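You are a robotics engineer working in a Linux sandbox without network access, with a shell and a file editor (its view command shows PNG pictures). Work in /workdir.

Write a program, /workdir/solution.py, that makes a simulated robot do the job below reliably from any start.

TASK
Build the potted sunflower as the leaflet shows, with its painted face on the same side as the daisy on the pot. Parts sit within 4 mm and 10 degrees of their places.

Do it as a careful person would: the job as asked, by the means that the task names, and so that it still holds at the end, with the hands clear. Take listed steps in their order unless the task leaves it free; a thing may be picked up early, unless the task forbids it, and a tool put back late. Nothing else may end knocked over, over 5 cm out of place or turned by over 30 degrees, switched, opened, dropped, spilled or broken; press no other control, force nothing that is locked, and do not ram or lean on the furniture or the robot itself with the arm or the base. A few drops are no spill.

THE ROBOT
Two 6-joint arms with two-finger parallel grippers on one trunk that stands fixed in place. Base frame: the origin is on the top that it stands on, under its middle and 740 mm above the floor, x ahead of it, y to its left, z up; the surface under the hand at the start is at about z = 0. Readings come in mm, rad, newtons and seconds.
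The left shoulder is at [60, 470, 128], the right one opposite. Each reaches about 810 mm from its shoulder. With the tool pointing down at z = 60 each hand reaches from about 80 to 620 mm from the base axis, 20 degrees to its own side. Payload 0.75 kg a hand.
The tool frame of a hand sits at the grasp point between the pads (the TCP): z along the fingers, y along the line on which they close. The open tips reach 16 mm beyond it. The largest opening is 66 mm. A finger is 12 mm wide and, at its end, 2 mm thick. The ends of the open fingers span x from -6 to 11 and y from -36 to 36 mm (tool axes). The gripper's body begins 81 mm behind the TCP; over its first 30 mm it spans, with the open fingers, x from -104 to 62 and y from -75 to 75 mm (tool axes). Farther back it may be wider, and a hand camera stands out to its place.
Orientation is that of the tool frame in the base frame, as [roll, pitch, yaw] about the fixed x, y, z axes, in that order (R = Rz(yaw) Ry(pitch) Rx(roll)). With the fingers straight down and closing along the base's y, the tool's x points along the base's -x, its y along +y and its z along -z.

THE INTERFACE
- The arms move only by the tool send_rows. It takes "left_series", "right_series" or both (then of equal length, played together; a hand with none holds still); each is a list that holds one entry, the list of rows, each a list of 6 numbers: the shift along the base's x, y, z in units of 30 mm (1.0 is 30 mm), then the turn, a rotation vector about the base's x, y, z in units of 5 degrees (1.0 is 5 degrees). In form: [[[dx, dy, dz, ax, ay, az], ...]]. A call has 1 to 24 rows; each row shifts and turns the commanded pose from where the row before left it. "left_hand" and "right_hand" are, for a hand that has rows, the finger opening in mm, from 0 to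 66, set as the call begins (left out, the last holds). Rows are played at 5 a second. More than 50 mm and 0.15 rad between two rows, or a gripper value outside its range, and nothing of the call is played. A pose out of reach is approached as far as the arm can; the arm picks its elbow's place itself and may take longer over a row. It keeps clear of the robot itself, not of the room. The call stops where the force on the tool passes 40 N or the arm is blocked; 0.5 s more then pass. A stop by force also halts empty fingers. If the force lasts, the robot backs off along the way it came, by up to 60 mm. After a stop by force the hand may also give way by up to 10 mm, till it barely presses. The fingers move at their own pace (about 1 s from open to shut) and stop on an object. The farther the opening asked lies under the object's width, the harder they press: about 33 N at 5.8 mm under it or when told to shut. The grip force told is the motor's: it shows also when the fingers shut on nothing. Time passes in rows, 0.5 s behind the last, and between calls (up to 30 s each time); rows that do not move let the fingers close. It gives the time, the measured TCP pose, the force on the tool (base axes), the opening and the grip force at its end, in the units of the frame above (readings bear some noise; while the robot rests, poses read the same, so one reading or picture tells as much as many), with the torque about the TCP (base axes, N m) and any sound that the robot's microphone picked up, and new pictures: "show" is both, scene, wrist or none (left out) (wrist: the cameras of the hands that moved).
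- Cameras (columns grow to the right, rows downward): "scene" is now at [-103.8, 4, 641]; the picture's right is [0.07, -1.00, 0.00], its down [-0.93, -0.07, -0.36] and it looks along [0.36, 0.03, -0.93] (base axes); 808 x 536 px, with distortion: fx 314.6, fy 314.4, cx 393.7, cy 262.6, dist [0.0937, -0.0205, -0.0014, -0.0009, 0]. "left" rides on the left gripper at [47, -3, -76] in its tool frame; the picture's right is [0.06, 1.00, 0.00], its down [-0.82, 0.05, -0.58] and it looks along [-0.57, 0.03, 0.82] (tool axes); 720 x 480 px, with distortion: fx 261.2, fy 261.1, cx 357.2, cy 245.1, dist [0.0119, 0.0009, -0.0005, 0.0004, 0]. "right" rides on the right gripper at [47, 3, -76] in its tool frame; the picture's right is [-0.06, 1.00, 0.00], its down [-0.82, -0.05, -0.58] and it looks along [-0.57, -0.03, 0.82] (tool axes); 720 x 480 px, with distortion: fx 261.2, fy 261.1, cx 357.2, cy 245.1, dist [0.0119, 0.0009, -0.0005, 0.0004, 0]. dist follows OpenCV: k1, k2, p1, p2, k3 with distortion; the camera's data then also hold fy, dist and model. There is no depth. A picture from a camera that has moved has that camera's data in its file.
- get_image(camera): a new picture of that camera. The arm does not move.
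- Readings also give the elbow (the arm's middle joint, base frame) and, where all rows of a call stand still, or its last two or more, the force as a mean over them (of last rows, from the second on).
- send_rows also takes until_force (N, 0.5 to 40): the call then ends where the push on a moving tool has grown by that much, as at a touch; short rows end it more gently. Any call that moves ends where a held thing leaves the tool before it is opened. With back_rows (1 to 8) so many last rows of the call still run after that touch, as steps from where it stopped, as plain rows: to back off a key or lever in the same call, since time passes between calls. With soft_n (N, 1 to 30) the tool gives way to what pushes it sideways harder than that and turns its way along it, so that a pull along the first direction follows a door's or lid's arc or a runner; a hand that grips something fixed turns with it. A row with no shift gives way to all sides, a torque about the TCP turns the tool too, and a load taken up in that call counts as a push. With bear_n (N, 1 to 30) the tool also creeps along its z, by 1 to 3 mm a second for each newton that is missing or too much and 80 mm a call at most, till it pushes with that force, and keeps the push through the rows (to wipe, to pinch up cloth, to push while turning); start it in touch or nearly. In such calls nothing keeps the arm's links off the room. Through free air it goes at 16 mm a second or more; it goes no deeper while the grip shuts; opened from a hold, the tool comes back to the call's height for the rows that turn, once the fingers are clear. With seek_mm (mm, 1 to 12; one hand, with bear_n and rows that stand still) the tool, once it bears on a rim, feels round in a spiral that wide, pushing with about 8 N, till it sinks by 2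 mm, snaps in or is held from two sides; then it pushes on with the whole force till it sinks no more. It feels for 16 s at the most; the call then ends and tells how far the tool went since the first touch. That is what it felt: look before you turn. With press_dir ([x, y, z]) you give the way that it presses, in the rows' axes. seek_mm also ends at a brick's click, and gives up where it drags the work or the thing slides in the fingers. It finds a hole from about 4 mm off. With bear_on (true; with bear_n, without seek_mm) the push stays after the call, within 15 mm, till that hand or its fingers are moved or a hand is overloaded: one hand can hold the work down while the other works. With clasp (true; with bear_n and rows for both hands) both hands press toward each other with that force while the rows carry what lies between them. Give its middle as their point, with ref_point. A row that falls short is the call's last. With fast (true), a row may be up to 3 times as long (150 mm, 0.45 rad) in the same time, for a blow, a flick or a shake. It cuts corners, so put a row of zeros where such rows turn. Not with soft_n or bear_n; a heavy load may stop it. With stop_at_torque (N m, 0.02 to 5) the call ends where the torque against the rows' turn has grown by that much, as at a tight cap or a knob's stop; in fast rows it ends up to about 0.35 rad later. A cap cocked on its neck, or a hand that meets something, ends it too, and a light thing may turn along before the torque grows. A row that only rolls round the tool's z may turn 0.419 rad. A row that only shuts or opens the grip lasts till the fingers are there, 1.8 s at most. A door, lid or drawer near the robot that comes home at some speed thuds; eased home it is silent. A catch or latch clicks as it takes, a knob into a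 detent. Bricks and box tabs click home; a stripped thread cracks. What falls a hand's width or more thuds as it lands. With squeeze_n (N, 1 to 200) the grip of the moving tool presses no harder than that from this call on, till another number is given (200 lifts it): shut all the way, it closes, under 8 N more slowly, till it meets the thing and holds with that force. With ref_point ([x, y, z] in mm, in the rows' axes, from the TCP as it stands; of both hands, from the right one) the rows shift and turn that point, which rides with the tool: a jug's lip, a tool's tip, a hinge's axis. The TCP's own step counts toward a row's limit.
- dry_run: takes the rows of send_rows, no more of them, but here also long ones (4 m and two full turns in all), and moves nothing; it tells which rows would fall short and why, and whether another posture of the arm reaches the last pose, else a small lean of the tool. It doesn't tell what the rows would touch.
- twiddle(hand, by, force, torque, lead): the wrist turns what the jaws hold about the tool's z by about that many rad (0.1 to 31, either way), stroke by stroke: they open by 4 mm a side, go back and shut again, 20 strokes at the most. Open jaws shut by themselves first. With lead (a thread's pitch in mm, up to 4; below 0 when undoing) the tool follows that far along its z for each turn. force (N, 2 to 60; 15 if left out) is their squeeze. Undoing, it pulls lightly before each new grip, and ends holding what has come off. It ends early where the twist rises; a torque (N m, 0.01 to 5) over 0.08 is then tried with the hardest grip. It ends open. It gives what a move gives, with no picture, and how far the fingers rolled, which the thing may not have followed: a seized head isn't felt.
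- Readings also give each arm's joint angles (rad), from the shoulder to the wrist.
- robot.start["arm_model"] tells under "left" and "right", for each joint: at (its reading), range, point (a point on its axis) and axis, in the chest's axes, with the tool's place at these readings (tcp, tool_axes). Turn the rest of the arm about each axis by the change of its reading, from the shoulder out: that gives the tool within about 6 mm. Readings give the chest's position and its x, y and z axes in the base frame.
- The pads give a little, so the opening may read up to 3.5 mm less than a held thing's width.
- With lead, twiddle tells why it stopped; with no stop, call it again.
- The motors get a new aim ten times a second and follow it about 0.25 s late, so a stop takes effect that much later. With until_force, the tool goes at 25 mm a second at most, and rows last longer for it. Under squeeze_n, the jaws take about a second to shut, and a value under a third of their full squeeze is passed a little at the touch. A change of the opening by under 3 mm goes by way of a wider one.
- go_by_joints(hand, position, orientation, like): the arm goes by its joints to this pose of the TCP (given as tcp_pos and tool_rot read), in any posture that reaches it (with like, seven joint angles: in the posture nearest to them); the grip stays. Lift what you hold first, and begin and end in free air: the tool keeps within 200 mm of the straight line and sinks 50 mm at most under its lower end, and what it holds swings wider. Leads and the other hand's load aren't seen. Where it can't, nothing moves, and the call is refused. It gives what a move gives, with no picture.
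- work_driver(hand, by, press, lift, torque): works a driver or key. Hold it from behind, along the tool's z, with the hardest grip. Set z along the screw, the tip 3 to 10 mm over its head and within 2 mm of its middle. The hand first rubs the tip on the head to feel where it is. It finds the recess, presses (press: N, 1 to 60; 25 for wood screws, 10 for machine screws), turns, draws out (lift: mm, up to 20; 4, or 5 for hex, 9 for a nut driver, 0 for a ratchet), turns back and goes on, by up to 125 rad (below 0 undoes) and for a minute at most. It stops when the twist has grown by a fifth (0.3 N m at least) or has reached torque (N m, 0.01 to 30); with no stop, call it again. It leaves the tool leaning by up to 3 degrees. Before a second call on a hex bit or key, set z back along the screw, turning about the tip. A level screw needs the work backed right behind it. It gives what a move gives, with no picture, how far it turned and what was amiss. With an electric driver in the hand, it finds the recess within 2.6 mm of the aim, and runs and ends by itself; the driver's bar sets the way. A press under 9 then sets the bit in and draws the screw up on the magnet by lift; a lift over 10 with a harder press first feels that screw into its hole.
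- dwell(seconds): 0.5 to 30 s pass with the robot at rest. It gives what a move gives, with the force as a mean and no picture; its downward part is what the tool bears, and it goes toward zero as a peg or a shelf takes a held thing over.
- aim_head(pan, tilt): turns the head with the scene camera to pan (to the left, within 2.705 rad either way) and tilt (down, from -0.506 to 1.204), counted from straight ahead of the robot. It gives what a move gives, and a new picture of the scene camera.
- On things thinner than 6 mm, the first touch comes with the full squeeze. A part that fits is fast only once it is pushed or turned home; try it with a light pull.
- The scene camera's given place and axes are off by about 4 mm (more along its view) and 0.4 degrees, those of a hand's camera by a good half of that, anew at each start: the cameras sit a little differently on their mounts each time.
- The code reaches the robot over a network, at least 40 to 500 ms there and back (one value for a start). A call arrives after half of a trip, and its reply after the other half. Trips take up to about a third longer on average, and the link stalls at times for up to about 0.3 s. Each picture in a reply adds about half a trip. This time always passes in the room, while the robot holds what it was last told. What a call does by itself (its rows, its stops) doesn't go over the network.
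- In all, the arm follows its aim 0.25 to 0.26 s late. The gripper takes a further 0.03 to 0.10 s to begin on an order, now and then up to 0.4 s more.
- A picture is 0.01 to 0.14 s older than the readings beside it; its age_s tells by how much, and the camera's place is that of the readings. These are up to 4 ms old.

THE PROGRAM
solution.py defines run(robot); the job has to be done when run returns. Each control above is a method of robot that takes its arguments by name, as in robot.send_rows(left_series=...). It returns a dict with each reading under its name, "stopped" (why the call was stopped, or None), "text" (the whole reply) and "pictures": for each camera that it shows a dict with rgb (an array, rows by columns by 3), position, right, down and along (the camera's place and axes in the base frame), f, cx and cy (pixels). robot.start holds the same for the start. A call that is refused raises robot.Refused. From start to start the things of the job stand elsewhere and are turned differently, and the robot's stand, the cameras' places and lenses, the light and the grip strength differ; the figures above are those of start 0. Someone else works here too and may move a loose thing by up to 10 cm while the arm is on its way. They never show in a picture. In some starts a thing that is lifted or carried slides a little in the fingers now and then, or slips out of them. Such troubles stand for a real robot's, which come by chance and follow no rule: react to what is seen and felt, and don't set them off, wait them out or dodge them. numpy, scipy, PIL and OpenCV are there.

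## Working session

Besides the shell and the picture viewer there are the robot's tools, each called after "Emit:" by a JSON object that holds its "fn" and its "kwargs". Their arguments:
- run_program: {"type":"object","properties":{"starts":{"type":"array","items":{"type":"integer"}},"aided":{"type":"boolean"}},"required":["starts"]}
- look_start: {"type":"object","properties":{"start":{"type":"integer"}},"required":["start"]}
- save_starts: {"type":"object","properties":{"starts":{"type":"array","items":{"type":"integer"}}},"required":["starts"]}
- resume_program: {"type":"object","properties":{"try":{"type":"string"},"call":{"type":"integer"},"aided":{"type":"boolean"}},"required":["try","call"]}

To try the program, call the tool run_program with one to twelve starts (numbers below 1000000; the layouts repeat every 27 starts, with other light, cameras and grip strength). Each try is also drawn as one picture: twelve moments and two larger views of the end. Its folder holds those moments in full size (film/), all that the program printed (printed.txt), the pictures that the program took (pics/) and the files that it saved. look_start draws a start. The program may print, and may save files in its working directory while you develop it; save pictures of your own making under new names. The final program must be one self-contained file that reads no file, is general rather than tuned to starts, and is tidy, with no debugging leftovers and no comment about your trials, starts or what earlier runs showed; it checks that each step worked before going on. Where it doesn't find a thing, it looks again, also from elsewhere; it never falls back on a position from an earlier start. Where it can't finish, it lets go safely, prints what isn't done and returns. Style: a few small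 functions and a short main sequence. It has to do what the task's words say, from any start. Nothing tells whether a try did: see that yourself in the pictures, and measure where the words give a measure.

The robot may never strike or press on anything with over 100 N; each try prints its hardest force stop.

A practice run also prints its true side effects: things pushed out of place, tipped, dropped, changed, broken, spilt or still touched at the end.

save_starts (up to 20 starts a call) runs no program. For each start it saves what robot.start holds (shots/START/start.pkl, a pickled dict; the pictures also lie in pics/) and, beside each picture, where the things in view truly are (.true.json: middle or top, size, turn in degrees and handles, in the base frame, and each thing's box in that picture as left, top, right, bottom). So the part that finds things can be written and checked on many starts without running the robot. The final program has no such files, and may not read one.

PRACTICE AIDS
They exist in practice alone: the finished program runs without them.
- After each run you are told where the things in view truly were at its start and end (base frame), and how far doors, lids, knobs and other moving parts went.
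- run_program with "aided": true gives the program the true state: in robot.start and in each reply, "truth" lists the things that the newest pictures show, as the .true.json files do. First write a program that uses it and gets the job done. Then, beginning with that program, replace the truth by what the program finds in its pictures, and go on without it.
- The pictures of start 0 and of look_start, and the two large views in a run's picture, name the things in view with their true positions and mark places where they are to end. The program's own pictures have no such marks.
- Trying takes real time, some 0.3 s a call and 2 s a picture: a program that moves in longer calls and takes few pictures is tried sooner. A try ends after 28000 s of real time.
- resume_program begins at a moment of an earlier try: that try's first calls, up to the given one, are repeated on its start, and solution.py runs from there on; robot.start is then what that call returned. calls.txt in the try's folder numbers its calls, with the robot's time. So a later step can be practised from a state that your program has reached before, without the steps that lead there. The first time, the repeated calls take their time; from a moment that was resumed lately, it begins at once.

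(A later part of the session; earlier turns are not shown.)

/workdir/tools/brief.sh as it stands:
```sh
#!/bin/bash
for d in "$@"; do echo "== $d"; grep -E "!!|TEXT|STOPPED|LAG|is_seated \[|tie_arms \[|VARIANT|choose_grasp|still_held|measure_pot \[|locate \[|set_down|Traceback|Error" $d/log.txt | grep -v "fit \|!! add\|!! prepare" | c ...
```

```bash
cd /workdir && cat src/g_build.py; cat dev/harness.py
```

```text
# ---------------------------------------------------------------- building

Hold = collections.namedtuple("Hold", "point headings width back turns worth", defaults=[3])
Step = collections.namedtuple("Step", "name base entry seat holds")
QUARTERS, HALVES = np.outer((0, 180, 90, 270), Z), np.outer((0, 180), Z)
STEPS = [   # the part's height in its base's frame at entry and when seated, and how it may be gripped and turned
    Step("stem", "pot", 72, 37, [Hold(105 * Z, (0, 90, 180, 270), 10, 0, QUARTERS)]),
    Step("leaves", "stem", 150, 62, [Hold(11.5 * Z, headings, 24, back, HALVES)
                                     for headings in ((0, 180), (-30, 30, 150, 210)) for back in (0, 4)]),
    Step("clip", "stem", 150, 134, [Hold(30 * Z, (0, 180), 15.5, 0, HALVES), Hold(30 * Z, (90, 270), 39.4, 3, HALVES, 2)]),
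    Step("disc", "clip", 101, 83, [Hold(REST, (0, 180), 1.2, 6, [REST]),
                                   Hold(REST, (0, 180), 1.2, 6, np.outer((6, -6, 20, -20, 40, -40), Y), 0.5)]),
]
IN_HAND = [1.5, 6, 4, 3, 0.6, 3]      # a held part slides and turns between the pads, but hardly any other way
LET_GO = [2, 2, 2, 4, 4, 3]
STANDING = [0.3, 0.3, 1.5, 4, 4, 3]
LEAN = pose(-0.7 * X, (0, 1.8, 0))      # the disc is seated against one lip of its wide slot, lest it sink across it
HOVER = 20                            # how high a part waits over its entry


def gape(width):
    """How far the fingers open around a part."""
    return min(max(width + 16, 28), OPEN)


def seat_of(bench, step):
    return bench.things[step.base].pose() @ pose(shift=step.seat * Z)


def on_plant(bench, name):
    return name in bench.things and norm((bench.things[name].centre() - bench.things["pot"].centre())[:2]) < 20


def in_hand(bench, name):
    return name in bench.things and bench.things[name].arm is not None


def grasps(bench, step):
    """Yields ways to grip a part, the plainest first, each after marks for the room that it leaves."""
    thing, seat = bench.things[step.name], seat_of(bench, step)
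    arms = sorted(bench.arms, key=lambda arm: norm(arm.shoulder - thing.centre()))
    for hold, arm in itertools.product(step.holds, arms):
        here, there = Room(bench, arm, gape(hold.width)), Room(bench, arm, gape(hold.width), [thing])
        tools = [upright(heading, lean, hold.point) @ pose(shift=-PAD - hold.back * Z)
                 for heading in hold.headings for lean in range(-90, 91, 5)]
        for tool in sorted(tools, key=lambda tool: (thing.pose() @ tool)[2, 2] + tool[2, 2]):
            fresh = all(norm(gap(thing.pose() @ tool, tried)) > 14 for tried in bench.tried)
            picking = min(here.comfort(thing.pose() @ tool) // 4, 3 if fresh else 0.9)
            for turn in hold.turns if picking > 0 else []:
                placing = there.comfort(seat @ pose(turn) @ tool, step.entry - step.seat + HOVER + 12) // 4
                yield (np.clip(placing, 0, min(picking, hold.worth)), picking), arm, hold, tool, turn


def choose_grasp(bench, step):
    """The arm, hold and tool pose to take a part by; turns the part's frame to the way it is to be seated."""
    options = []
    for option in grasps(bench, step):
        options.append(option)
        if option[0][0] == 3:
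            break
    if not options:
        raise Trouble(f"no grasp of the {step.name} leaves room")
    _, arm, hold, tool, turn = max(options, key=lambda option: option[0][0] or option[0][1] / 10)
    thing = bench.things[step.name]
    bench.things[step.name] = Thing(thing.shape, thing.pose() @ pose(-turn))
    bench.tried.append(thing.pose() @ tool)
    return arm, hold, pose(turn) @ tool


def pick(bench, step):
    """Takes a part up, and checks that it is in the hand."""
    park_both(bench)
    arm, hold, grasp = choose_grasp(bench, step)
    thing = bench.things[step.name]
    above = Room(bench, arm).rise(arm.solve(thing.pose() @ grasp))
    travel(bench, arm, above)
    arm.settle(arm.true(above), 2, 5)
    if match(bench, bench.shoot(arm), {thing: [1, 1, 2, 2, 2, 1]}, 3) < 0.35:
        raise Trouble(f"the {step.name} was moved")
    tool = thing.pose() @ grasp
    arm.grip(gape(hold.width))
    if not arm.glide(lifted(tool, 2), 12):
        raise Trouble(f"the fingers met something above the {step.name}")
    arm.settle(tool)
    arm.grip(0)
    if not hold.width - 4.5 < arm.read("grip_width") < hold.width + 2:
        arm.grip(gape(hold.width))
        raise Trouble(f"the fingers missed the {step.name}")
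    frame = inv(arm.tool()) @ thing.pose()
    bench.things[step.name] = Thing(thing.shape, pose(shift=-moved(frame, hold.point)[1] * Y) @ frame, arm)
    withdraw(bench, arm)


def let_go(bench, name):
    """Loosens the grip first, so that the part comes to rest between the fingers, and then leaves it."""
    thing = bench.things[name]
    bench.things[name], width = Thing(thing.shape, thing.pose()), thing.arm.read("grip_width")
    thing.arm.grip(min(width + 3.5, OPEN))
    thing.arm.grip(gape(width))
    withdraw(bench, thing.arm)


def set_down(bench, name):
    """Puts the held part on a free, plain spot of the bench: upright if it can stand so, else tipped."""
    thing = bench.things[name]
    arm, shot = thing.arm, bench.overview()
    room, options = Room(bench, arm), []
    for _ in range(300):
        spot = np.r_[bench.dice.uniform((60, -330), (330, 330)), 0]
        tip = bench.dice.choice({"stem": [90], "disc": [0]}.get(name, [0, 90]))
        tool = pose(bench.dice.uniform(0, 360) * Z, spot) @ resting(thing.shape, tip * X, 20) @ inv(thing.local())
        if np.ptp(sample(shot.tints["dark"], shot.pixels(spot + lathe((10, 0), (20, 0), (30, 0)))[None])) < 0.25:
            options.append((room.comfort(tool) - tip / 12, tool))
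    comfort, tool = max(options, key=lambda option: option[0], default=(0, None))
    if comfort > 0:
        travel(bench, arm, arm.solve(lifted(tool, 10)))
    arm.glide(lifted(arm.tool(), -arm.tool()[2, 3]), 5, 6)
    let_go(bench, name)


def sight_in(bench, step, shots):
    """Fits a part and its base to these pictures, so that each is known relative to the other."""
    part, base = bench.things[step.name], bench.things[step.base]
    for shot in shots:
        if shot.arm is not part.arm:
            shot.slack.spread = loose(0.4, 3).spread
    spreads = {part: np.array(IN_HAND if part.arm else LET_GO, float), base: STANDING}
    if part.shape is DISC:
        spreads[part][1] = 0.01      # no turn about its own axis can be seen
    if match(bench, shots, spreads) < 0.45:
        raise Trouble(f"the {step.name} or the {step.base} is not where it should be")


def is_seated(bench, step, shots):
    """Whether these pictures show a part in its place; it cannot sit any lower than that."""
    sight_in(bench, step, shots)
    misses = [inv(seat_of(bench, step) @ pose(turn)) @ bench.things[step.name].pose() for turn in step.holds[0].turns]
    return any(norm(miss[:3, 3].clip([-99, -99, 0])) < 3.3 and norm(turn_of(miss)) < 7 for miss in misses)


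def place(bench, step):
    """Brings the held part over its base, lines it up under the other hand's eye and pushes it home."""
    held, base = bench.things[step.name], bench.things[step.base]
    arm, watcher = held.arm, bench.other(held.arm)

    def tool_at(height):
        lean = LEAN if step.name == "disc" and height < step.entry - 12 else pose()
        return base.pose() @ pose(shift=height * Z) @ lean @ inv(held.local())

    if step.name != "disc":
        match(bench, bench.shoot(arm), {held: IN_HAND})
    way = [arm.solve(tool_at(height)) for height in (step.entry + HOVER, step.entry, step.seat)]
    if any(joints is None for joints in way):
        set_down(bench, step.name)
        raise Trouble(f"the {step.name} has to be gripped anew")
    travel(bench, arm, way[0])
    arm.settle(tool_at(step.entry + HOVER - 3), 2, 4)
    mouth, shots = moved(base.pose(), (step.entry - 60 * (step.name == "disc")) * Z), []
    for bound in ([], way):
        shots.append(look(bench, watcher, mouth, 150, 30 if step.base == "pot" else 10, shots, 12, bound=bound))
    sight_in(bench, step, shots + bench.shoot(arm))
    for _ in range(3):
        arm.glide(tool_at(step.entry + 5), 8)
        arm.settle(tool_at(step.entry + 4), 0.7, 2)
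        sight_in(bench, step, shots + bench.shoot(watcher, arm))
        arm.settle(tool_at(step.entry + 3), 0.45, 2)
        arm.glide(tool_at(step.entry - 12), 2, 7)
        if gap(tool_at(step.entry), arm.tool())[5] > 4:
            break
    else:
        raise Trouble(f"the {step.name} does not go in")
    arm.glide(tool_at(step.seat + 5), 7, 10)
    arm.glide(tool_at(step.seat - 3), 2, 7)
    let_go(bench, step.name)
    return bench.shoot(watcher, arm)


def restack(bench):
    for step in STEPS[:len(bench.built)]:
        bench.things[step.name] = Thing(KINDS[step.name][0], seat_of(bench, step))


def follow_pot(bench):
    """Checks that the pot is still in its place; if it is not, finds it and the plant on it anew."""
    pot, shot = bench.things["pot"], bench.overview()
    score, shift = slide(shot, pot, layers(shot, bench.things.values()), 70)
    if score > 0.3 and norm(shift) < 3.5 and bench.steady:
        return
    bench.steady = False
    if score > 0.3:
        spot = shot.ground(shot.pixels(pot.centre()) + shift, pot.centre()[2])[0]
        bench.things["pot"] = Thing(POT, pose(shift=spot - pot.centre()) @ pot.pose())
    else:
        survey(bench, ["pot"], "pot", from_head=False)
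    restack(bench)
    measure_pot(bench)
    restack(bench)
    bench.steady = True


def add(bench, step):
    """Gets one part onto the plant."""
    park_both(bench)
    follow_pot(bench)
    astray = [name for name in KINDS if name != "pot" and not on_plant(bench, name) and not in_hand(bench, name)]
    survey(bench, astray, step.name, from_head=step.name in bench.things)
    if not in_hand(bench, step.name):
        shots = locate(bench, step.name)
        if on_plant(bench, step.name) and is_seated(bench, step, shots):
            return
        pick(bench, step)
    if not is_seated(bench, step, place(bench, step)):
        raise Trouble(f"the {step.name} does not sit right")


def prepare(bench):
    """Finds everything and calibrates both arms."""
    survey(bench, ["leaflet"], None)
    park_both(bench)
    survey(bench, list(KINDS), "pot")
    sights = measure_pot(bench)
    survey(bench, ["stem"], "stem")
    tie_arms(bench, sights)
    find_wall(bench)


def clear_up(bench):
    for name in KINDS:
        if in_hand(bench, name):
            set_down(bench, name)
    park_both(bench)


def still_held(bench, thing):
    """The opening tells whether a part is between the fingers; for the thin disc it takes a picture."""
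    if thing.shape is not DISC:
        return thing.arm.read("grip_width") > 3
    return match(bench, bench.shoot(thing.arm), {thing: [1, 0.01, 3, 1, 1, 1]}, 1) > 0.4


def recover(bench):
    """Notes a part that has left the fingers, and gets both hands out from among the things."""
    for name, thing in bench.things.items():
        if thing.arm and not still_held(bench, thing):
            bench.things[name] = Thing(thing.shape, thing.pose())
    for arm in bench.arms:
        if arm.read("grip_width") < OPEN - 5:
            withdraw(bench, arm)


def persist(bench, job, *arguments):
    """Does a job, trying again after any trouble; tells whether it got done."""
    for _ in range(8):
        try:
            recover(bench)
            job(bench, *arguments)
            return True
        except Trouble as trouble:
            print(trouble)
    return False


def run(robot):
    bench = Bench(robot)
    if persist(bench, prepare):
        for step in STEPS:
            if not persist(bench, add, step):
                break
            bench.built.append(step.name)
            restack(bench)
    persist(bench, clear_up)
    left_over = [step.name for step in STEPS[len(bench.built):]]
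    print(f"not built in: {', '.join(left_over)}" if left_over else "the sunflower is built")
# ======== development harness (not part of the final program)
import re, pickle, sys, time, traceback
np.set_printoptions(precision=1, suppress=True, linewidth=220)
TXT=open('log.txt','w'); REPLIES=[]; STATE={'n':0,'fits':0,'truth':{}, 'calls':0}
NAMES={'pot':'daisy pot','stem':'square stem','leaves':'leaf pair','clip':'disc clip','disc':'sunflower disc','leaflet':'sunflower leaflet'}
def say(*a): print(f"[{STATE['calls']} {STATE.get('t',0):.0f}s]",*a,file=TXT,flush=True)
def name_of(t): return next((k for k,v in KINDS.items() if v[0] is t.shape),'hand')
def overlay(shot,things,others=(),size=330,label=''):
    mask=layers(shot,list(things)+list(others)); pts=[]
    for t in things:
        for tint,p,px,n in outline(shot,t,mask):
            o,th=find_edges(shot,tint,px,n,2); pts+=list(zip(px,th&(abs(o)<1.2)))
    a=np.array([p for p,_ in pts]) if pts else np.array([[0,0],[720,480]]); c=(a.min(0)+a.max(0))/2; r=(a.max(0)-a.min(0)).max()/2+12
    sc=size/2/r; M=np.array([[sc,0,-(c[0]-r)*sc],[0,sc,-(c[1]-r)*sc]])
    im=cv2.warpAffine(np.ascontiguousarray(shot.lens['rgb'][...,::-1]),M,(size,size),flags=cv2.INTER_CUBIC)
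    for p,ok in pts: cv2.circle(im,tuple(np.int32((M[:,:2]@p+M[:,2])*8)),7,(255,0,0) if ok else (0,0,255),-1,cv2.LINE_AA,3)
    cv2.putText(im,label,(3,14),0,.45,(255,0,255),1)
    return im
def draw(sights,others,tag):
    shots=list(dict.fromkeys(s for s,_ in sights)); ims=[overlay(s,[t for q,t in sights if q is s],others,label=f"{tag} {s.arm.side if s.arm else ''}") for s in shots]
    cols=min(6,len(ims)); ims+=[ims[0]*0]*(-len(ims)%cols)
    cv2.imwrite(f"fit_{STATE['calls']:04d}_{STATE['fits']:03d}_{tag}.jpg",np.vstack([np.hstack(ims[i:i+cols]) for i in range(0,len(ims),cols)]))
_fit=fit
def fit(sights,guesses,others=(),**kw):
    c=_fit(sights,guesses,others,**kw); who=sys._getframe(1).f_code.co_name; who=sys._getframe(2).f_code.co_name if who=='match' else who; STATE['fits']+=1
    if who not in('circle_pot','sight_fingers'):
        say('fit',who,[name_of(t) for _,t in sights[:2]],' '.join(f'{b}/{a}' for a,b in c),*[g.value for g in guesses]); draw(sights,others,who)
    return c
def traced(f):
    def g(*a,**k):
        t=time.process_time()
        try: r=f(*a,**k)
        except Exception as e: say('!!',f.__name__,repr(e)); raise
        note=''
        if f.__name__ in('survey','locate','measure_pot','tie_arms','pick','sight_in','let_go'):
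            for n,th in a[0].things.items():
                T=STATE['truth'].get(NAMES.get(n))
                if T and (f.__name__=='survey' or (n in('pot','stem') and f.__name__ in('measure_pot','tie_arms')) or n in [getattr(x,k,x) for x in a[1:] if not isinstance(x,list) for k in ('name','base')]):
                    pts=np.vstack([c for _,_,c in th.shape]); mid=moved(th.pose(),(pts.min(0)+pts.max(0))/2)
                    note+=f" {n}{mid-T['centre']}y{(yaw_of(th.pose())-T['yaw']+180)%360-180:.1f}t{tilt_of(th.pose()):.1f}/{T['tilt']}"
        if f.__name__=='choose_grasp': note=f'{r[0].side} width {r[1].width} back {r[1].back} worth {r[1].worth} lean {tilt_of(r[2]@pose(180*X)):.0f}'
        if f.__name__=='find_wall': note=a[0].walls
        if f.__name__=='is_seated': m=inv(seat_of(a[0],a[1]))@a[0].things[a[1].name].pose(); note=f'{r} {m[:3,3]} {turn_of(m)}'
        if f.__name__ in('shows_face','still_held'): note=r
        if f.__name__=='daisy_turn': note=r
        say(f.__name__,[getattr(x,'name',x) for x in a[1:2] if hasattr(x,'name') or isinstance(x,str)],f'{time.process_time()-t:.1f}s',note); return r
    return g
for _n in ('survey','locate','measure_pot','pick','place','sight_in','let_go','choose_grasp','daisy_turn','find_wall','tie_arms','is_seated','shows_face','set_down','recover','add','prepare','follow_pot','still_held','clear_up'): globals()[_n]=traced(globals()[_n])
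def watched(f):
    def g(self,goal,*a,**k):
        STATE['goal']=goal; STATE['arm']=self; n=STATE['calls']; STATE['rows']=[]; r=f(self,goal,*a,**k); STATE['arm']=None
        say(' ',f.__name__,self.side,a,'->',r,STATE['calls']-n,'calls, miss',gap(self.tool(),goal),'w',self.read('grip_width'))
        if f.__name__=='glide' and a[0]<8: say('     ',' '.join(STATE['rows']))
        return r
    return g
Arm.glide=watched(Arm.glide); Arm.settle=watched(Arm.settle)
_send=Arm.send
def send(self,commands,*a,**k):
    _send(self,commands,*a,**k)
    if STATE.get('arm') is self: e=gap(self.tool(),STATE['goal']); STATE['rows'].append(f"({e[3]:.1f} {e[4]:.1f} {e[5]:.1f} F{self.read('force')[2]:.0f})")
    d=gap(self.chain(self.joints())[0],self.chain(self.command)[0])
    if norm(d[3:])>22 or norm(d[:3])>4: say('   LAG',self.side,d,self.joints()*100)
Arm.send=send
class Spy:
    def __init__(s,robot): s.robot=robot; s.start=robot.start; s.Refused=robot.Refused; s.note(robot.start)
    def note(s,r):
        REPLIES.append(r); STATE['t']=r.get('t',0)
        for t in r.get('truth') or []:
            o=STATE['truth'].get(t['name'])
            if o and (norm(np.subtract(o['centre'],t['centre']))>2.5 or abs((o['yaw']-t['yaw']+180)%360-180)>2.5 or abs(o['tilt']-t['tilt'])>2.5): say('   TRUTH',t['name'],o['centre'],o['yaw'],o['tilt'],'->',t['centre'],t['yaw'],t['tilt'])
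            STATE['truth'][t['name']]=t
        for line in r.get('text','').split('\n'):
            if not re.match(r'(t:|left_|right_|chest|head pan|left joints|right joints|stops so far|hardest press|stopped)',line): say('TEXT',line)
        if r.get('stopped'): say('STOPPED',r['stopped'])
    def __getattr__(s,n):
        def call(**k):
            r=getattr(s.robot,n)(**k); STATE['calls']+=1; s.note(r); return r
        return call
_run=run
def run(robot):
    try: _run(Spy(robot))
    except Exception: say(traceback.format_exc()); print(traceback.format_exc()[-700:])
    finally: pickle.dump(REPLIES,open('log.pkl','wb')); print('t',STATE['t'],'calls',STATE['calls'],'cpu',round(time.process_time()))
```

```bash
cd /workdir && W=230 tools/brief.sh runs/019_start8 runs/019_start7 runs/019_start6
```

```text
== runs/019_start8
[20 55s] !! measure_pot Trouble('the pot is not where it was seen')
[82 231s] measure_pot [] 28.2s  pot[-11.3   1.7   2. ]y-13.1t0.0/0 stem[ 4.4 -3.4  0. ]y90.0t0.0/0
[84 241s] tie_arms [] 7.3s  pot[-4.1  1.8  2. ]y-12.5t0.0/0 stem[-3.8  4.7  0.5]y90.1t0.0/0
[96 270s] locate ['stem'] 5.3s  stem[-0.4  4.2 -1.2]y91.0t0.3/0
[98 279s] choose_grasp ['stem'] 0.6s right width 10 back 0 worth 3 lean 15
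[178 394s] !! place Trouble('the stem does not go in')
[178 394s] still_held [] 0.0s True
[257 522s] !! place Trouble('the stem does not go in')
[257 522s] still_held [] 0.0s True
[312 593s] set_down ['stem'] 1.5s 
[312 593s] !! place Trouble('the stem has to be gripped anew')
[325 626s] locate ['stem'] 17.0s  stem[10.   3.4 -1.8]y-94.7t93.9/94
[327 646s] !! choose_grasp Trouble('no grasp of the stem leaves room')
[327 646s] !! pick Trouble('no grasp of the stem leaves room')
[338 670s] locate ['stem'] 7.3s  stem[ 9.3  3.9 -1.6]y-91.0t93.8/94
[340 683s] !! choose_grasp Trouble('no grasp of the stem leaves room')
[340 683s] !! pick Trouble('no grasp of the stem leaves room')
[351 710s] locate ['stem'] 4.2s  stem[10.7  4.  -1.1]y-89.8t94.1/94
[353 717s] choose_grasp ['stem'] 0.2s right width 10 back 0 worth 3 lean 85
[370 739s] !! pick Trouble('the right hand is held down')
[370 739s] still_held [] 0.0s True
[454 851s] !! place Trouble('the stem does not go in')
[454 851s] still_held [] 0.0s True
[540 976s] !! place Trouble('the stem does not go in')
[540 976s] still_held [] 0.0s True
[545 981s]    LAG right [ -3.    1.5   0.7   1.3   3.5 -22.7] [ 112.9   93.9   74.2  144.9  186.6 -176.5]
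[562 1007s] set_down ['stem'] 1.0s 
== runs/019_start7
[67 189s] measure_pot [] 32.2s  pot[-6.7  0.5  2.1]y0.7t0.0/0 stem[3.3 3.2 0. ]y90.0t0.0/0
[69 200s] tie_arms [] 8.8s  pot[-6.3  0.3  2. ]y0.7t0.0/0 stem[-5.5  1.5  0.5]y91.3t0.1/0
[81 228s] locate ['stem'] 4.5s  stem[-5.1  1.2 -1.2]y90.2t0.0/0
[83 238s] choose_grasp ['stem'] 0.1s right width 10 back 0 worth 3 lean 0
[143 336s] is_seated ['stem'] 0.7s True [ 0.6 -0.1  0.2] [ 0.2 -1.   0.2]
[160 386s] locate ['leaves'] 6.0s  leaves[-5.   1.  -1.3]y-179.5t0.1/0
[162 396s] choose_grasp ['leaves'] 9.3s right width 24 back 4 worth 3 lean 10
[232 510s] is_seated ['leaves'] 0.7s True [ 0.2 -0.7 -0.3] [0.2 0.3 0.5]
[248 548s] locate ['clip'] 4.0s  clip[-4.7  0.8  1.6]y0.9t0.8/0
[250 559s] choose_grasp ['clip'] 0.1s right width 15.5 back 0 worth 3 lean 0
[309 656s] is_seated ['clip'] 0.8s True [ 0.9 -0.  -0.9] [-0.1 -0.4 -0.3]
[325 697s] locate ['disc'] 4.7s  disc[-5.8  0.7 -0.7]y0.2t2.9/93
[327 706s] choose_grasp ['disc'] 0.3s left width 1.2 back 6 worth 3 lean 15
[419 842s] is_seated ['disc'] 0.6s True [ 1.8  2.5 -0.2] [-0.3  0.3 -0.8]
[433 880s] locate ['disc'] 8.7s  disc[-5.6  0.9 -1.4]y0.5t0.8/89
[435 894s] choose_grasp ['disc'] 0.1s left width 1.2 back 6 worth 3 lean 15
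[439 904s]    LAG left [ 4.1  0.9  0.6  2.8 -1.9 -8.4] [ 143.8   38.    85.5  -22.   176.6 -212.1]
[440 905s]    LAG left [ 4.   1.   0.5  2.4 -1.6 -5.6] [ 144.    37.9   83.1  -22.   177.8 -212.1]
[472 952s]    LAG left [ 4.   1.   0.6  0.5  0.3 -6.9] [ 144.    37.7   86.7  -21.5  175.1 -211.5]
[473 953s]    LAG left [ 4.   0.6  0.7  0.9  0.8 -5.7] [ 144.2   37.7   86.   -22.5  175.2 -211.5]
[474 954s]    LAG left [ 4.   0.8  0.6  0.1  0.5 -5.6] [ 144.2   37.7   85.9  -22.   174.9 -211.5]
[484 966s]    LAG left [ 4.   0.6 -0.  -2.5  0.5 -3.7] [ 144.2   36.8   87.3  -22.2  174.2 -213.3]
[503 985s]    LAG left [ 4.1  0.8  0.3  0.  -2.1 -8.1] [ 144.    37.9   87.3  -21.6  174.2 -212.9]
[528 1016s] is_seated ['disc'] 0.5s False [ 3.1  1.9 -4.3] [-0.9  0.3 -0.7]
[528 1016s] VARIANT 0 0 [ 3.1  1.9 -4.3] [-0.9  0.3 -0.7] true [ -1.1   2.8 218. ] 88
[542 1053s] locate ['disc'] 4.5s  disc[-5.6  0.2 -0.7]y-0.4t1.1/88
[544 1063s] choose_grasp ['disc'] 0.2s left width 1.2 back 6 worth 3 lean 15
[629 1183s] is_seated ['disc'] 0.5s True [-1.5  2.7 -0.9] [-2.6  0.5 -0. ]
[629 1183s] VARIANT 1.5 2 [-1.5  2.7 -0.9] [-2.6  0.5 -0. ] true [ -1.4   3.7 218. ] 87
[643 1220s] locate ['disc'] 5.7s  disc[-5.9  0.4 -1. ]y0.0t2.9/87
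[645 1231s] choose_grasp ['disc'] 0.1s left width 1.2 back 6 worth 3 lean 15
[681 1295s]    LAG left [ 3.9  0.6  0.7  2.3 -1.1 -5.2] [ 143.6   39.1   85.3  -21.8  175.1 -209.6]
[706 1328s] is_seated ['disc'] 4.7s True [-1.8 -2.2 -1.6] [0.3 0.1 1.6]
[706 1328s] VARIANT 0 1.8 [-1.8 -2.2 -1.6] [0.3 0.1 1.6] true [ -1.2  -2.6 218. ] 93
[720 1368s] locate ['disc'] 5.0s  disc[-6.1  0.2 -1.1]y0.5t3.7/93
[723 1381s] choose_grasp ['disc'] 0.4s left width 1.2 back 6 worth 3 lean 15
[759 1441s]    LAG left [ 4.4  0.7  0.1 -2.1 -0.5 -6.5] [ 144.2   41.2   81.7  -23.   178.  -208.2]
[760 1442s]    LAG left [ 4.5  0.6 -0.  -2.5 -1.9 -9.1] [ 144.2   41.2   81.7  -23.   177.3 -208.2]
[761 1443s]    LAG left [ 4.5  1.   0.  -2.4 -1.9 -9.1] [ 143.8   41.    81.3  -22.3  177.5 -208.2]
[762 1444s]    LAG left [ 4.6  1.1  0.1 -2.6 -1.7 -9.2] [ 143.8   40.8   81.2  -22.3  177.7 -208. ]
[764 1448s]    LAG left [ 4.2  1.1  0.  -2.1 -2.6 -7.1] [ 143.6   40.5   81.   -22.3  177.5 -207.9]
[767 1452s]    LAG left [ 4.   0.7  0.  -1.  -0.2 -4.9] [ 143.6   39.1   83.6  -23.2  177.3 -207.2]
[796 1485s] !! place Trouble('the disc does not go in')
[796 1485s] VARIANT 1.2 1.2 the disc does not go in
[814 1514s] set_down ['disc'] 1.1s 
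== runs/019_start6
[66 180s] measure_pot [] 27.8s  pot[-4.9 -1.   2.1]y0.5t0.0/0 stem[-6.2  7.8  0. ]y135.0t0.0/0
[68 194s] tie_arms [] 10.8s  pot[-3.6 -1.2  2.1]y0.4t0.0/0 stem[-1.9 -0.1  0. ]y157.1t0.4/0
[82 232s] locate ['stem'] 5.4s  stem[-1.8 -0.8 -1.9]y-179.2t0.5/0
[84 241s] choose_grasp ['stem'] 0.1s right width 10 back 0 worth 3 lean 0
[144 332s] is_seated ['stem'] 0.8s True [-0.1  0.1 -0. ] [0.6 0.6 1.1]
[162 391s] locate ['leaves'] 6.1s  leaves[-2.6 -1.1 -1.5]y0.6t0.6/0
[164 400s] choose_grasp ['leaves'] 4.3s right width 24 back 4 worth 3 lean 10
[288 555s] is_seated ['leaves'] 0.7s True [ 0.5  0.4 -0.2] [-0.1 -0.3 -0.3]
[304 595s] locate ['clip'] 4.6s  clip[-2.9 -1.   3.2]y0.8t0.5/0
[306 606s] choose_grasp ['clip'] 2.9s right width 15.5 back 0 worth 3 lean 10
[365 705s] is_seated ['clip'] 0.6s True [ 0.   1.1 -0.3] [-0.2  0.   0.2]
[381 740s] locate ['disc'] 10.0s  disc[-5.3 -0.9 -0.7]y0.8t3.1/93
[383 754s] choose_grasp ['disc'] 0.1s left width 1.2 back 6 worth 3 lean 5
[437 840s] is_seated ['disc'] 0.6s True [ 1.9 -2.6 -1.1] [ 2.4 -0.1  0.2]
[451 881s] locate ['disc'] 6.2s  disc[-5.5 -1.2 -0.9]y0.3t3.7/93
[453 891s] choose_grasp ['disc'] 0.2s left width 1.2 back 6 worth 3 lean 5
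[524 984s] is_seated ['disc'] 4.5s False [ 5.3  0.3 -1.4] [2.  0.5 7.2]
[524 984s] VARIANT 0 0 [ 5.3  0.3 -1.4] [2.  0.5 7.2] true [  1.1  -3.4 218. ] 93
[538 1021s] locate ['disc'] 8.4s  disc[-5.3 -1.  -1.3]y0.5t3.4/93
[541 1037s] choose_grasp ['disc'] 0.1s left width 1.2 back 6 worth 3 lean 5
[606 1125s] is_seated ['disc'] 0.7s False [-0.3  3.9 -0.8] [-1.   0.3  0.5]
[606 1125s] VARIANT 1.5 2 [-0.3  3.9 -0.8] [-1.   0.3  0.5] true [  1.1   3.  218. ] 88
[621 1160s] locate ['disc'] 9.0s  disc[-6.1 -3.2 -7.4]y0.5t0.1/88
[623 1173s] choose_grasp ['disc'] 0.3s left width 1.2 back 6 worth 3 lean 5
[680 1254s] is_seated ['disc'] 0.7s True [0.2 2.8 0.3] [-2.2  0.3 -0.4]
[680 1254s] VARIANT 0 1.8 [0.2 2.8 0.3] [-2.2  0.3 -0.4] true [  0.4   2.2 218. ] 88
[694 1289s] locate ['disc'] 9.7s  disc[-10.   -2.4  -8.2]y-1.9t0.6/88
[697 1306s] choose_grasp ['disc'] 0.2s left width 1.2 back 6 worth 3 lean 5
[749 1382s] is_seated ['disc'] 0.9s True [ 0.4  2.8 -0.7] [1.2 0.2 0.5]
[749 1382s] VARIANT 1.2 1.2 [ 0.4  2.8 -0.7] [1.2 0.2 0.5] true [  1.3   6.6 218. ] 88
```

```bash
cd /workdir && W=230 tools/brief.sh runs/019_start9 runs/019_start10 runs/019_start11; python3 tmp/ends.py runs/019_*; cat tmp/ends.py
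```

```text
== runs/019_start9
[69 176s] measure_pot [] 27.7s  pot[6.1 2.5 2.1]y0.6t0.0/0 stem[2.7 4.4 0. ]y86.0t0.0/0
[71 186s] tie_arms [] 7.9s  pot[2.8 2.4 2.1]y0.5t0.0/0 stem[3.2 3.4 0.8]y90.0t0.2/0
[85 220s] locate ['stem'] 4.3s  stem[ 2.9  3.1 -1.7]y-179.5t0.3/0
[87 228s] choose_grasp ['stem'] 0.5s right width 10 back 0 worth 3 lean 10
[144 307s] is_seated ['stem'] 0.7s True [-0.5 -0.6  0.6] [-0.3  0.1  0.2]
[161 357s] locate ['leaves'] 5.8s  leaves[ 4.   2.7 -1.6]y0.3t0.3/0
[163 366s] choose_grasp ['leaves'] 2.9s right width 24 back 4 worth 3 lean 25
[241 462s] is_seated ['leaves'] 0.6s True [-0.5 -0.5 -0.6] [-0.2 -0.3 -0.4]
[257 501s] locate ['clip'] 4.1s  clip[3.6 3.5 2.1]y-0.2t0.2/0
[259 508s] choose_grasp ['clip'] 1.9s right width 15.5 back 0 worth 3 lean 15
[313 586s] is_seated ['clip'] 0.8s True [ 0.3  0.4 -1.3] [ 0.1 -0.  -0.4]
[329 622s] locate ['disc'] 7.4s  disc[ 1.3  2.9 -1.6]y-0.1t2.4/93
[331 632s] choose_grasp ['disc'] 0.1s left width 1.2 back 6 worth 3 lean 0
[395 715s] is_seated ['disc'] 0.7s True [-1.6  0.4 -1.7] [-2.3 -0.7  1. ]
[408 746s] locate ['disc'] 5.5s  disc[ 2.6  2.1 -0.8]y0.2t1.5/88
[410 757s] choose_grasp ['disc'] 0.1s left width 1.2 back 6 worth 3 lean 0
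[472 835s] is_seated ['disc'] 0.8s False [-5.3  6.1 -2.8] [-0.2 -0.3 -1.4]
[472 835s] VARIANT 0 0 [-5.3  6.1 -2.8] [-0.2 -0.3 -1.4] true [ -0.8   3.9 218. ] 87
[486 873s] locate ['disc'] 6.7s  disc[  69.7  -81.3 -168.2]y-167.5t5.8/87
[488 883s] choose_grasp ['disc'] 1.1s left width 1.2 back 6 worth 3 lean 0
[490 890s] TEXT the left forearm leant on something, up to 13 N
[491 891s] TEXT the left forearm leant on something, up to 14 N
[492 892s] TEXT the left forearm leant on something, up to 13 N
[492 892s] !! pick Trouble('the disc was moved')
[492 892s] VARIANT 1.5 2 the disc was moved
[493 898s] TEXT the left forearm leant on something, up to 13 N
== runs/019_start10
[68 195s] measure_pot [] 30.0s  pot[-0.4  0.1  2.1]y0.3t0.0/0 stem[-1.3 -1.5  0. ]y90.0t0.0/0
[70 206s] tie_arms [] 8.6s  pot[-1.8  0.3  2.1]y0.3t0.0/0 stem[-1.   1.2  0.5]y89.9t0.2/0
[82 235s] locate ['stem'] 4.8s  stem[-0.7  0.9 -1.3]y90.1t0.2/0
[84 244s] choose_grasp ['stem'] 0.4s right width 10 back 0 worth 3 lean 5
[144 343s] is_seated ['stem'] 0.8s True [-0.1 -0.2  0.5] [ 0.3 -0.2  0.7]
[161 393s] locate ['leaves'] 5.9s  leaves[-0.5  0.9 -1.8]y-180.0t0.2/0
[163 402s] choose_grasp ['leaves'] 2.6s right width 24 back 4 worth 3 lean 25
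[231 501s] is_seated ['leaves'] 0.6s True [-0.1 -0.2 -0.8] [-0.1  0.1 -0.1]
[247 544s] locate ['clip'] 3.8s  clip[-0.7  0.6  1.3]y-179.4t0.6/0
[249 552s] choose_grasp ['clip'] 1.5s right width 15.5 back 0 worth 3 lean 20
[307 647s] is_seated ['clip'] 1.0s True [-0.7  0.4 -0.1] [-0.1  0.5 -0.3]
[322 683s] locate ['disc'] 4.6s  disc[-3.2  1.8 -1.2]y-0.0t2.3/93
[324 691s] choose_grasp ['disc'] 0.1s left width 1.2 back 6 worth 3 lean 0
[384 781s] is_seated ['disc'] 6.1s True [-1.5 -0.   1.7] [ 2.8  0.7 -1.5]
[398 820s] locate ['disc'] 4.5s  disc[-1.4  0.4 -1. ]y0.5t4.2/94
[400 829s] choose_grasp ['disc'] 0.1s left width 1.2 back 6 worth 3 lean 0
[462 916s] is_seated ['disc'] 0.6s True [ 2.6  0.4 -0.3] [-0.5  0.3 -0.1]
[462 916s] VARIANT 0 0 [ 2.6  0.4 -0.3] [-0.5  0.3 -0.1] true [  0.6  -0.8 218. ] 90
[477 954s] locate ['disc'] 4.2s  disc[-0.6  0.6 -0.9]y-0.0t0.3/90
[479 965s] choose_grasp ['disc'] 0.1s left width 1.2 back 6 worth 3 lean 0
[481 973s] TEXT left hand out of reach, approached as far as the arm can: row 3 (row 3: joint 5 at its end (1 is at the shoulder); short by 8.0 mm and 0.07 rad)
[481 973s] !! pick Trouble('a pose was out of reach')
[481 973s] VARIANT 1.5 2 a pose was out of reach
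== runs/019_start11
[20 51s] !! measure_pot Trouble('the pot is not where it was seen')
[87 242s] measure_pot [] 28.1s  pot[-6.7  1.1  2.1]y0.5t0.0/0 stem[2.8 1.3 0. ]y137.0t0.0/0
[89 256s] tie_arms [] 11.8s  pot[-6.7  1.1  2.1]y0.5t0.0/0 stem[-7.3  2.2  0. ]y92.0t0.0/0
[102 288s] locate ['stem'] 5.3s  stem[-1.9  2.7 -0.3]y-179.4t0.4/0
[104 298s] choose_grasp ['stem'] 0.9s right width 10 back 0 worth 3 lean 25
[174 399s] is_seated ['stem'] 0.8s True [-0.6 -0.1  0.1] [0.  0.1 0.9]
[189 439s] locate ['leaves'] 4.4s  leaves[-2.1  1.2  0.1]y-179.3t0.3/0
[192 453s] choose_grasp ['leaves'] 5.5s right width 24 back 4 worth 3 lean 35
[285 580s]    LAG right [ -1.8   0.3   0.6   0.1  -3.6 -23.2] [159.7  59.  114.8 -44.   99.1  78.4]
[287 583s] is_seated ['leaves'] 0.7s True [ 0.4  0.2 -2.3] [-0.   0.2  5.1]
[303 622s] locate ['clip'] 4.4s  clip[-0.9  3.9  3.5]y0.7t0.7/0
[305 630s] choose_grasp ['clip'] 2.7s right width 39.4 back 3 worth 2 lean 35
[358 715s] is_seated ['clip'] 0.7s True [ 0.3 -0.6  0.2] [-1.1 -0.3 -0.1]
[375 757s] locate ['disc'] 4.3s  disc[-7.1  0.6 -0.5]y-0.0t2.8/93
[377 764s] choose_grasp ['disc'] 0.1s left width 1.2 back 6 worth 3 lean 0
[428 842s] is_seated ['disc'] 0.6s True [0.4 1.9 0.1] [-1.7  0.2  0.3]
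[445 888s] locate ['disc'] 5.4s  disc[-6.7 -0.2 -0.5]y0.3t1.5/88
[448 901s] choose_grasp ['disc'] 0.1s left width 1.2 back 6 worth 3 lean 0
[500 980s] is_seated ['disc'] 0.6s True [1.3 1.8 0.5] [-2.7  0.1  1. ]
[500 980s] VARIANT 0 0 [1.3 1.8 0.5] [-2.7  0.1  1. ] true [  1.1   2.8 218. ] 87
[516 1022s] locate ['disc'] 8.9s  disc[-7.   0.5 -0.4]y-0.2t2.4/87
[518 1035s] choose_grasp ['disc'] 0.1s left width 1.2 back 6 worth 3 lean 0
[578 1118s] is_seated ['disc'] 1.3s False [12.1  2.  -0.9] [-2.8  0.2 -0.5]
[578 1118s] VARIANT 1.5 2 [12.1  2.  -0.9] [-2.8  0.2 -0.5] true [  2.1   2.4 218. ] 88
[594 1161s] locate ['disc'] 4.9s  disc[-7.3  0.1 -0.1]y-0.3t1.5/88
[596 1170s] choose_grasp ['disc'] 0.1s left width 1.2 back 6 worth 3 lean 0
[653 1243s] is_seated ['disc'] 6.2s False [ 3.  -3.1 -2.8] [3.  0.2 0.4]
[653 1243s] VARIANT 0 1.8 [ 3.  -3.1 -2.8] [3.  0.2 0.4] true [  0.7  -3.5 218. ] 93
[668 1280s] locate ['disc'] 4.9s  disc[-6.7  0.4 -0.8]y-0.7t3.3/93
[671 1295s] choose_grasp ['disc'] 0.1s left width 1.2 back 6 worth 3 lean 0
[724 1366s] is_seated ['disc'] 0.5s True [0.2 2.4 0.3] [-2.7 -0.1  0.2]
[724 1366s] VARIANT 1.2 1.2 [0.2 2.4 0.3] [-2.7 -0.1  0.2] true [  0.6   4.1 218. ] 86
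runs/019_start10
   daisy pot [140.0, 60.0, 36.0] 142.0 0 {'size': [107.0, 107.0, 72.0], 'foot_top_z': [0.0, 72.0]}
   square stem [140.0, 60.0, 112.0] -128.0 0 {'size': [22.0, 22.0, 150.0], 'foot_top_z': [37.0, 187.0]}
   leaf pair [140.0, 60.0, 114.0] -38.0 0 {'size': [134.0, 29.0, 31.0], 'foot_top_z': [99.0, 130.0]}
   disc clip [140.0, 61.0, 192.0] -38.0 0 {'size': [40.0, 26.0, 41.0], 'foot_top_z': [171.0, 212.0]}
   sunflower disc [140.0, 61.0, 254.0] 142.0 90 {'size': [120.0, 120.0, 1.0], 'foot_top_z': [191.0, 317.0]}
runs/019_start11
   daisy pot [117.0, 136.0, 36.0] 22.0 0 {'size': [107.0, 107.0, 72.0], 'foot_top_z': [0.0, 72.0]}
   square stem [117.0, 136.0, 112.0] -68.0 0 {'size': [22.0, 22.0, 150.0], 'foot_top_z': [37.0, 187.0]}
   leaf pair [117.0, 136.0, 114.0] 28.0 0 {'size': [134.0, 29.0, 31.0], 'foot_top_z': [99.0, 130.0]}
   disc clip [117.0, 137.0, 192.0] -156.0 0 {'size': [40.0, 26.0, 41.0], 'foot_top_z': [171.0, 212.0]}
   sunflower disc [116.0, 140.0, 254.0] 24.0 86 {'size': [120.0, 120.0, 1.0], 'foot_top_z': [191.0, 317.0]}
runs/019_start6
   daisy pot [163.0, 38.0, 36.0] 38.0 0 {'size': [107.0, 107.0, 72.0], 'foot_top_z': [0.0, 72.0]}
   square stem [162.0, 39.0, 112.0] 38.0 1 {'size': [22.0, 22.0, 150.0], 'foot_top_z': [37.0, 187.0]}
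   leaf pair [163.0, 39.0, 115.0] 37.0 1 {'size': [134.0, 29.0, 31.0], 'foot_top_z': [99.0, 131.0]}
   disc clip [161.0, 41.0, 192.0] -145.0 2 {'size': [40.0, 26.0, 41.0], 'foot_top_z': [171.0, 212.0]}
   sunflower disc [160.0, 44.0, 254.0] 35.0 88 {'size': [120.0, 120.0, 1.0], 'foot_top_z': [190.0, 317.0]}
runs/019_start7
   daisy pot [179.0, 6.0, 36.0] 158.0 0 {'size': [107.0, 107.0, 72.0], 'foot_top_z': [0.0, 72.0]}
   square stem [178.0, 6.0, 112.0] 68.0 0 {'size': [22.0, 22.0, 150.0], 'foot_top_z': [37.0, 187.0]}
   leaf pair [179.0, 6.0, 115.0] -22.0 0 {'size': [134.0, 29.0, 31.0], 'foot_top_z': [99.0, 130.0]}
   disc clip [179.0, 6.0, 192.0] 158.0 0 {'size': [40.0, 26.0, 41.0], 'foot_top_z': [171.0, 212.0]}
   sunflower disc [190.0, 328.0, 60.0] -49.0 90 {'size': [120.0, 120.0, 1.0], 'foot_top_z': [-15.0, 135.0]}
runs/019_start8
   daisy pot [90.0, 84.0, 36.0] -87.0 0 {'size': [107.0, 107.0, 72.0], 'foot_top_z': [0.0, 72.0]}
   square stem [235.0, -184.0, 14.0] 176.0 90 {'size': [22.0, 22.0, 150.0], 'foot_top_z': [3.0, 25.0]}
   leaf pair [109.0, -218.0, 25.0] 82.0 0 {'size': [134.0, 29.0, 31.0], 'foot_top_z': [9.0, 40.0]}
   disc clip [39.0, -210.0, 21.0] 48.0 0 {'size': [40.0, 26.0, 41.0], 'foot_top_z': [0.0, 41.0]}
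   sunflower disc [122.0, 254.0, 70.0] -82.0 93 {'size': [120.0, 120.0, 1.0], 'foot_top_z': [10.0, 130.0]}
runs/019_start9
   daisy pot [168.0, 57.0, 36.0] -101.0 0 {'size': [107.0, 107.0, 72.0], 'foot_top_z': [0.0, 72.0]}
   square stem [168.0, 57.0, 112.0] -101.0 0 {'size': [22.0, 22.0, 150.0], 'foot_top_z': [37.0, 187.0]}
   leaf pair [168.0, 57.0, 114.0] -101.0 0 {'size': [134.0, 29.0, 31.0], 'foot_top_z': [99.0, 130.0]}
   disc clip [168.0, 56.0, 192.0] 79.0 0 {'size': [40.0, 26.0, 41.0], 'foot_top_z': [171.0, 212.0]}
   sunflower disc [165.0, 57.0, 254.0] -101.0 94 {'size': [120.0, 120.0, 1.0], 'foot_top_z': [193.0, 315.0]}
import pickle,sys
for d in sys.argv[1:]:
    R=pickle.load(open(d+'/log.pkl','rb')); last={}
    for r in R:
        for t in r.get('truth') or []: last[t['name']]=t
    print(d)
    for n,t in last.items():
        if n in('daisy pot','square stem','leaf pair','disc clip','sunflower disc'): print('  ',n,t['centre'],t['yaw'],t['tilt'],{k:v for k,v in t.items() if k not in('name','centre','yaw','tilt','box','boxes')})
```

```bash
cd /workdir && head -40 runs/019_start8/log.txt | cut -c1-420; ls runs/019_start8 | head -30
```

```text
[0 0s] recover [] 0.0s 
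[1 1s] survey [] 2.3s  leaflet[ 1.8 -4.  -0.5]y1.0t0.0/0
[6 14s] survey [] 3.4s  leaflet[ 2.1 -4.  -0.5]y1.0t0.0/0 pot[ 2.8 -2.8  2.1]y88.0t0.0/0 disc[ 1.3 -4.9  0. ]y-2.0t0.0/93 leaves[ 6.6 -6.2 -5.4]y1.0t0.0/0 stem[ 4.4 -3.4  0. ]y90.0t0.0/0 clip[ 2.8 -3.9  3.5]y-8.0t0.0/0
[19 54s]    TRUTH daisy pot [186.0, 76.0, 36.0] -88.0 0 -> [137.0, 81.0, 36.0] -87.0 0
[20 55s]    TRUTH daisy pot [137.0, 81.0, 36.0] -87.0 0 -> [90.0, 84.0, 36.0] -87.0 0
[20 55s] !! measure_pot Trouble('the pot is not where it was seen')
[20 55s] !! prepare Trouble('the pot is not where it was seen')
[20 55s] recover [] 0.0s 
[21 57s] survey [] 3.1s  leaflet[ 1.8 -4.1 -0.5]y1.0t0.0/0 pot[ 98.8 -10.8   2.1]y87.0t0.0/0 disc[ 1.3 -4.9  0. ]y-2.0t0.0/93 leaves[ 6.6 -6.2 -5.4]y1.0t0.0/0 stem[ 4.4 -3.4  0. ]y90.0t0.0/0 clip[ 2.8 -3.9  3.5]y-8.0t0.0/0
[25 70s] survey [] 3.8s  leaflet[ 2.1 -4.  -0.5]y1.0t0.0/0 pot[ 3.1 -0.7  2.1]y87.0t0.0/0 disc[ 1.2 -4.7  0. ]y-2.0t0.0/93 leaves[ 6.6 -6.2 -5.4]y1.0t0.0/0 stem[ 4.4 -3.4  0. ]y90.0t0.0/0 clip[ 2.8 -3.9  3.5]y-8.0t0.0/0
[81 223s] fit measure_pot ['hand', 'pot'] 256/293 158/177 181/184 176/189 176/204 239/242 196/210 207/221 206/215 257/287 166/176 182/188 194/211 199/202 253/256 205/212 209/236 187/209 [ -0.   -0.    1.8 -11.8   2.3  -0. ] [ 1.8  0.8 -0.8 -3.5  1.9 -1.4] [-0.4  0.2  0.1 -0.4 -2.5 -3.5] [ 2.2  0.6 -0.9 -1.8 -1.5  2.4] [ 0.2  0.   0.2  0.6 -0.1 -1. ]
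[81 223s] daisy_turn [] 0.2s -102
[81 223s] fit measure_pot ['hand', 'pot'] 255/293 153/174 176/184 174/189 173/205 230/242 196/211 206/220 201/215 257/288 160/177 180/189 189/212 197/202 238/256 205/212 198/234 188/214 [ 0.  -0.   0.1  0.4 -2.6 -0. ] [ 2.2  0.8 -0.7 -3.5  1.9 -1.5] [-0.4  0.2  0.1 -0.5 -2.4 -3.6] [ 2.4  0.6 -0.9 -1.8 -1.5  2.3] [ 0.2  0.   0.2  0.7 -0.1 -1.1]
[82 231s] measure_pot [] 28.2s  pot[-11.3   1.7   2. ]y-13.1t0.0/0 stem[ 4.4 -3.4  0. ]y90.0t0.0/0
[83 233s] survey [] 0.3s  leaflet[ 2.1 -4.  -0.5]y1.0t0.0/0 pot[-11.3   1.7   2. ]y-13.1t0.0/0 disc[ 1.2 -4.7  0. ]y-2.0t0.0/93 leaves[ 6.6 -6.2 -5.4]y1.0t0.0/0 stem[-9.   0.9  0. ]y90.0t0.0/0 clip[ 2.8 -3.9  3.5]y-8.0t0.0/0
[83 233s] fit tie_arms ['stem', 'stem'] 34/34 0/0 0/0 66/67 0/0 0/0 0/0 0/0 0/0 0/0 0/0 0/0 0/0 0/0 67/71 0/0 255/293 153/176 174/182 176/190 174/203 230/242 197/209 210/221 201/216 257/287 163/177 179/188 193/212 198/203 238/256 207/213 198/236 189/210 [ 0.  -0.   0.7 -1.   4.6 -0. ] [-0.   0.   0.1  5.2  3.8  0.5] [ 1.1  0.8 -0.8 -3.5  1.9 -1.4] [-0.4  0.2  0.1 -0.5 -2.4 -3.5] [ 1.7  0.6 -0.9 -1.9 -1.6  2.6] [ 0.2 
[84 241s] tie_arms [] 7.3s  pot[-4.1  1.8  2. ]y-12.5t0.0/0 stem[-3.8  4.7  0.5]y90.1t0.0/0
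[85 243s] find_wall [] 0.1s [680 642]
[85 243s] prepare [] 43.2s 
[85 243s] recover [] 0.0s 
[86 244s] follow_pot [] 0.2s 
[87 246s] survey [] 3.4s  leaflet[-2.4  1.2 -0.5]y1.0t0.0/0 pot[-4.1  1.8  2. ]y-12.5t0.0/0 disc[-5.1 -2.5  0. ]y-2.0t0.0/93 leaves[ 0.2 -2.1 -5.4]y1.0t0.0/0 stem[-2.3  0.3  0. ]y90.0t0.0/0 clip[-2.9 -0.4  3.5]y-8.0t0.0/0
[96 270s] fit best_fit ['stem', 'stem'] 92/92 99/115 104/110 [ 0.3  0.   1.   2.   3.9 -1.1]
[96 270s] fit best_fit ['stem', 'stem'] 92/92 99/115 104/110 [-0.  0. -0.  0.  0. -0.]
[96 270s] fit best_fit ['stem', 'stem'] 92/92 98/115 104/110 [  0.    0.  -29.8   0.    0.   -0. ]
[96 270s] fit best_fit ['stem', 'stem'] 81/91 94/117 97/110 [ 0.1  0.   4.4 -0.1  0.6  0.5]
[96 270s] fit best_fit ['stem', 'stem'] 92/92 99/115 104/110 [-0. -0. -0.  0. -0. -0.]
[96 270s] locate ['stem'] 5.3s  stem[-0.4  4.2 -1.2]y91.0t0.3/0
[98 279s] choose_grasp ['stem'] 0.6s right width 10 back 0 worth 3 lean 15
[100 286s]   settle right (2, 5) -> None 0 calls, miss [-0.8 -0.1  0.  -0.4 -1.2 -3.5] w 65.7
[101 286s] fit pick ['stem'] 126/135 [-0.2  0.1 -0.5 -1.2 -0.4 -0.2]
[105 292s]   glide right (12,) -> True 3 calls, miss [ 0.6 -0.2 -0.2 -1.1 -0.5  4.1] w 28.0
[106 293s]   settle right () -> None 1 calls, miss [ 0.2 -0.2 -0.3 -0.1 -1.   1. ] w 28.0
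[109 298s]    TRUTH square stem [198.0, -117.0, 87.0] -91.0 0 -> [198.0, -117.0, 91.0] -91.0 0
[110 299s]    TRUTH square stem [198.0, -117.0, 91.0] -91.0 0 -> [198.0, -117.0, 96.0] -91.0 1
[111 300s]    TRUTH square stem [198.0, -117.0, 96.0] -91.0 1 -> [198.0, -116.0, 105.0] -91.0 0
[112 301s]    TRUTH square stem [198.0, -116.0, 105.0] -91.0 0 -> [199.0, -115.0, 112.0] -90.0 0
[112 301s]   glide right (6, 22) -> True 5 calls, miss [-0.1  0.1  0.2  0.1 -0.4 -1.8] w 8.9
[112 301s]       (-0.6 -1.6 -27.3 F-1) (-0.5 -1.8 -23.1 F-2) (-0.5 -1.6 -18.0 F-4) (-0.1 -0.9 -9.1 F-3) (0.1 -0.4 -1.8 F-2)
[113 302s]    TRUTH square stem [199.0, -115.0, 112.0] -90.0 0 -> [199.0, -115.0, 124.0] -90.0 0
calls.txt
film
film.png
fit_0081_038_measure_pot.jpg
fit_0081_039_measure_pot.jpg
fit_0083_040_tie_arms.jpg
fit_0096_041_best_fit.jpg
fit_0096_042_best_fit.jpg
fit_0096_043_best_fit.jpg
fit_0096_044_best_fit.jpg
fit_0096_045_best_fit.jpg
fit_0101_046_pick.jpg
fit_0115_047_place.jpg
fit_0127_048_sight_in.jpg
fit_0134_049_sight_in.jpg
fit_0163_050_sight_in.jpg
fit_0174_051_sight_in.jpg
fit_0192_052_place.jpg
fit_0205_053_sight_in.jpg
fit_0209_054_sight_in.jpg
fit_0223_055_sight_in.jpg
fit_0246_056_sight_in.jpg
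fit_0270_057_place.jpg
fit_0325_058_best_fit.jpg
fit_0325_059_best_fit.jpg
fit_0325_060_best_fit.jpg
fit_0325_061_best_fit.jpg
fit_0325_062_best_fit.jpg
fit_0325_063_best_fit.jpg
fit_0325_064_best_fit.jpg
```

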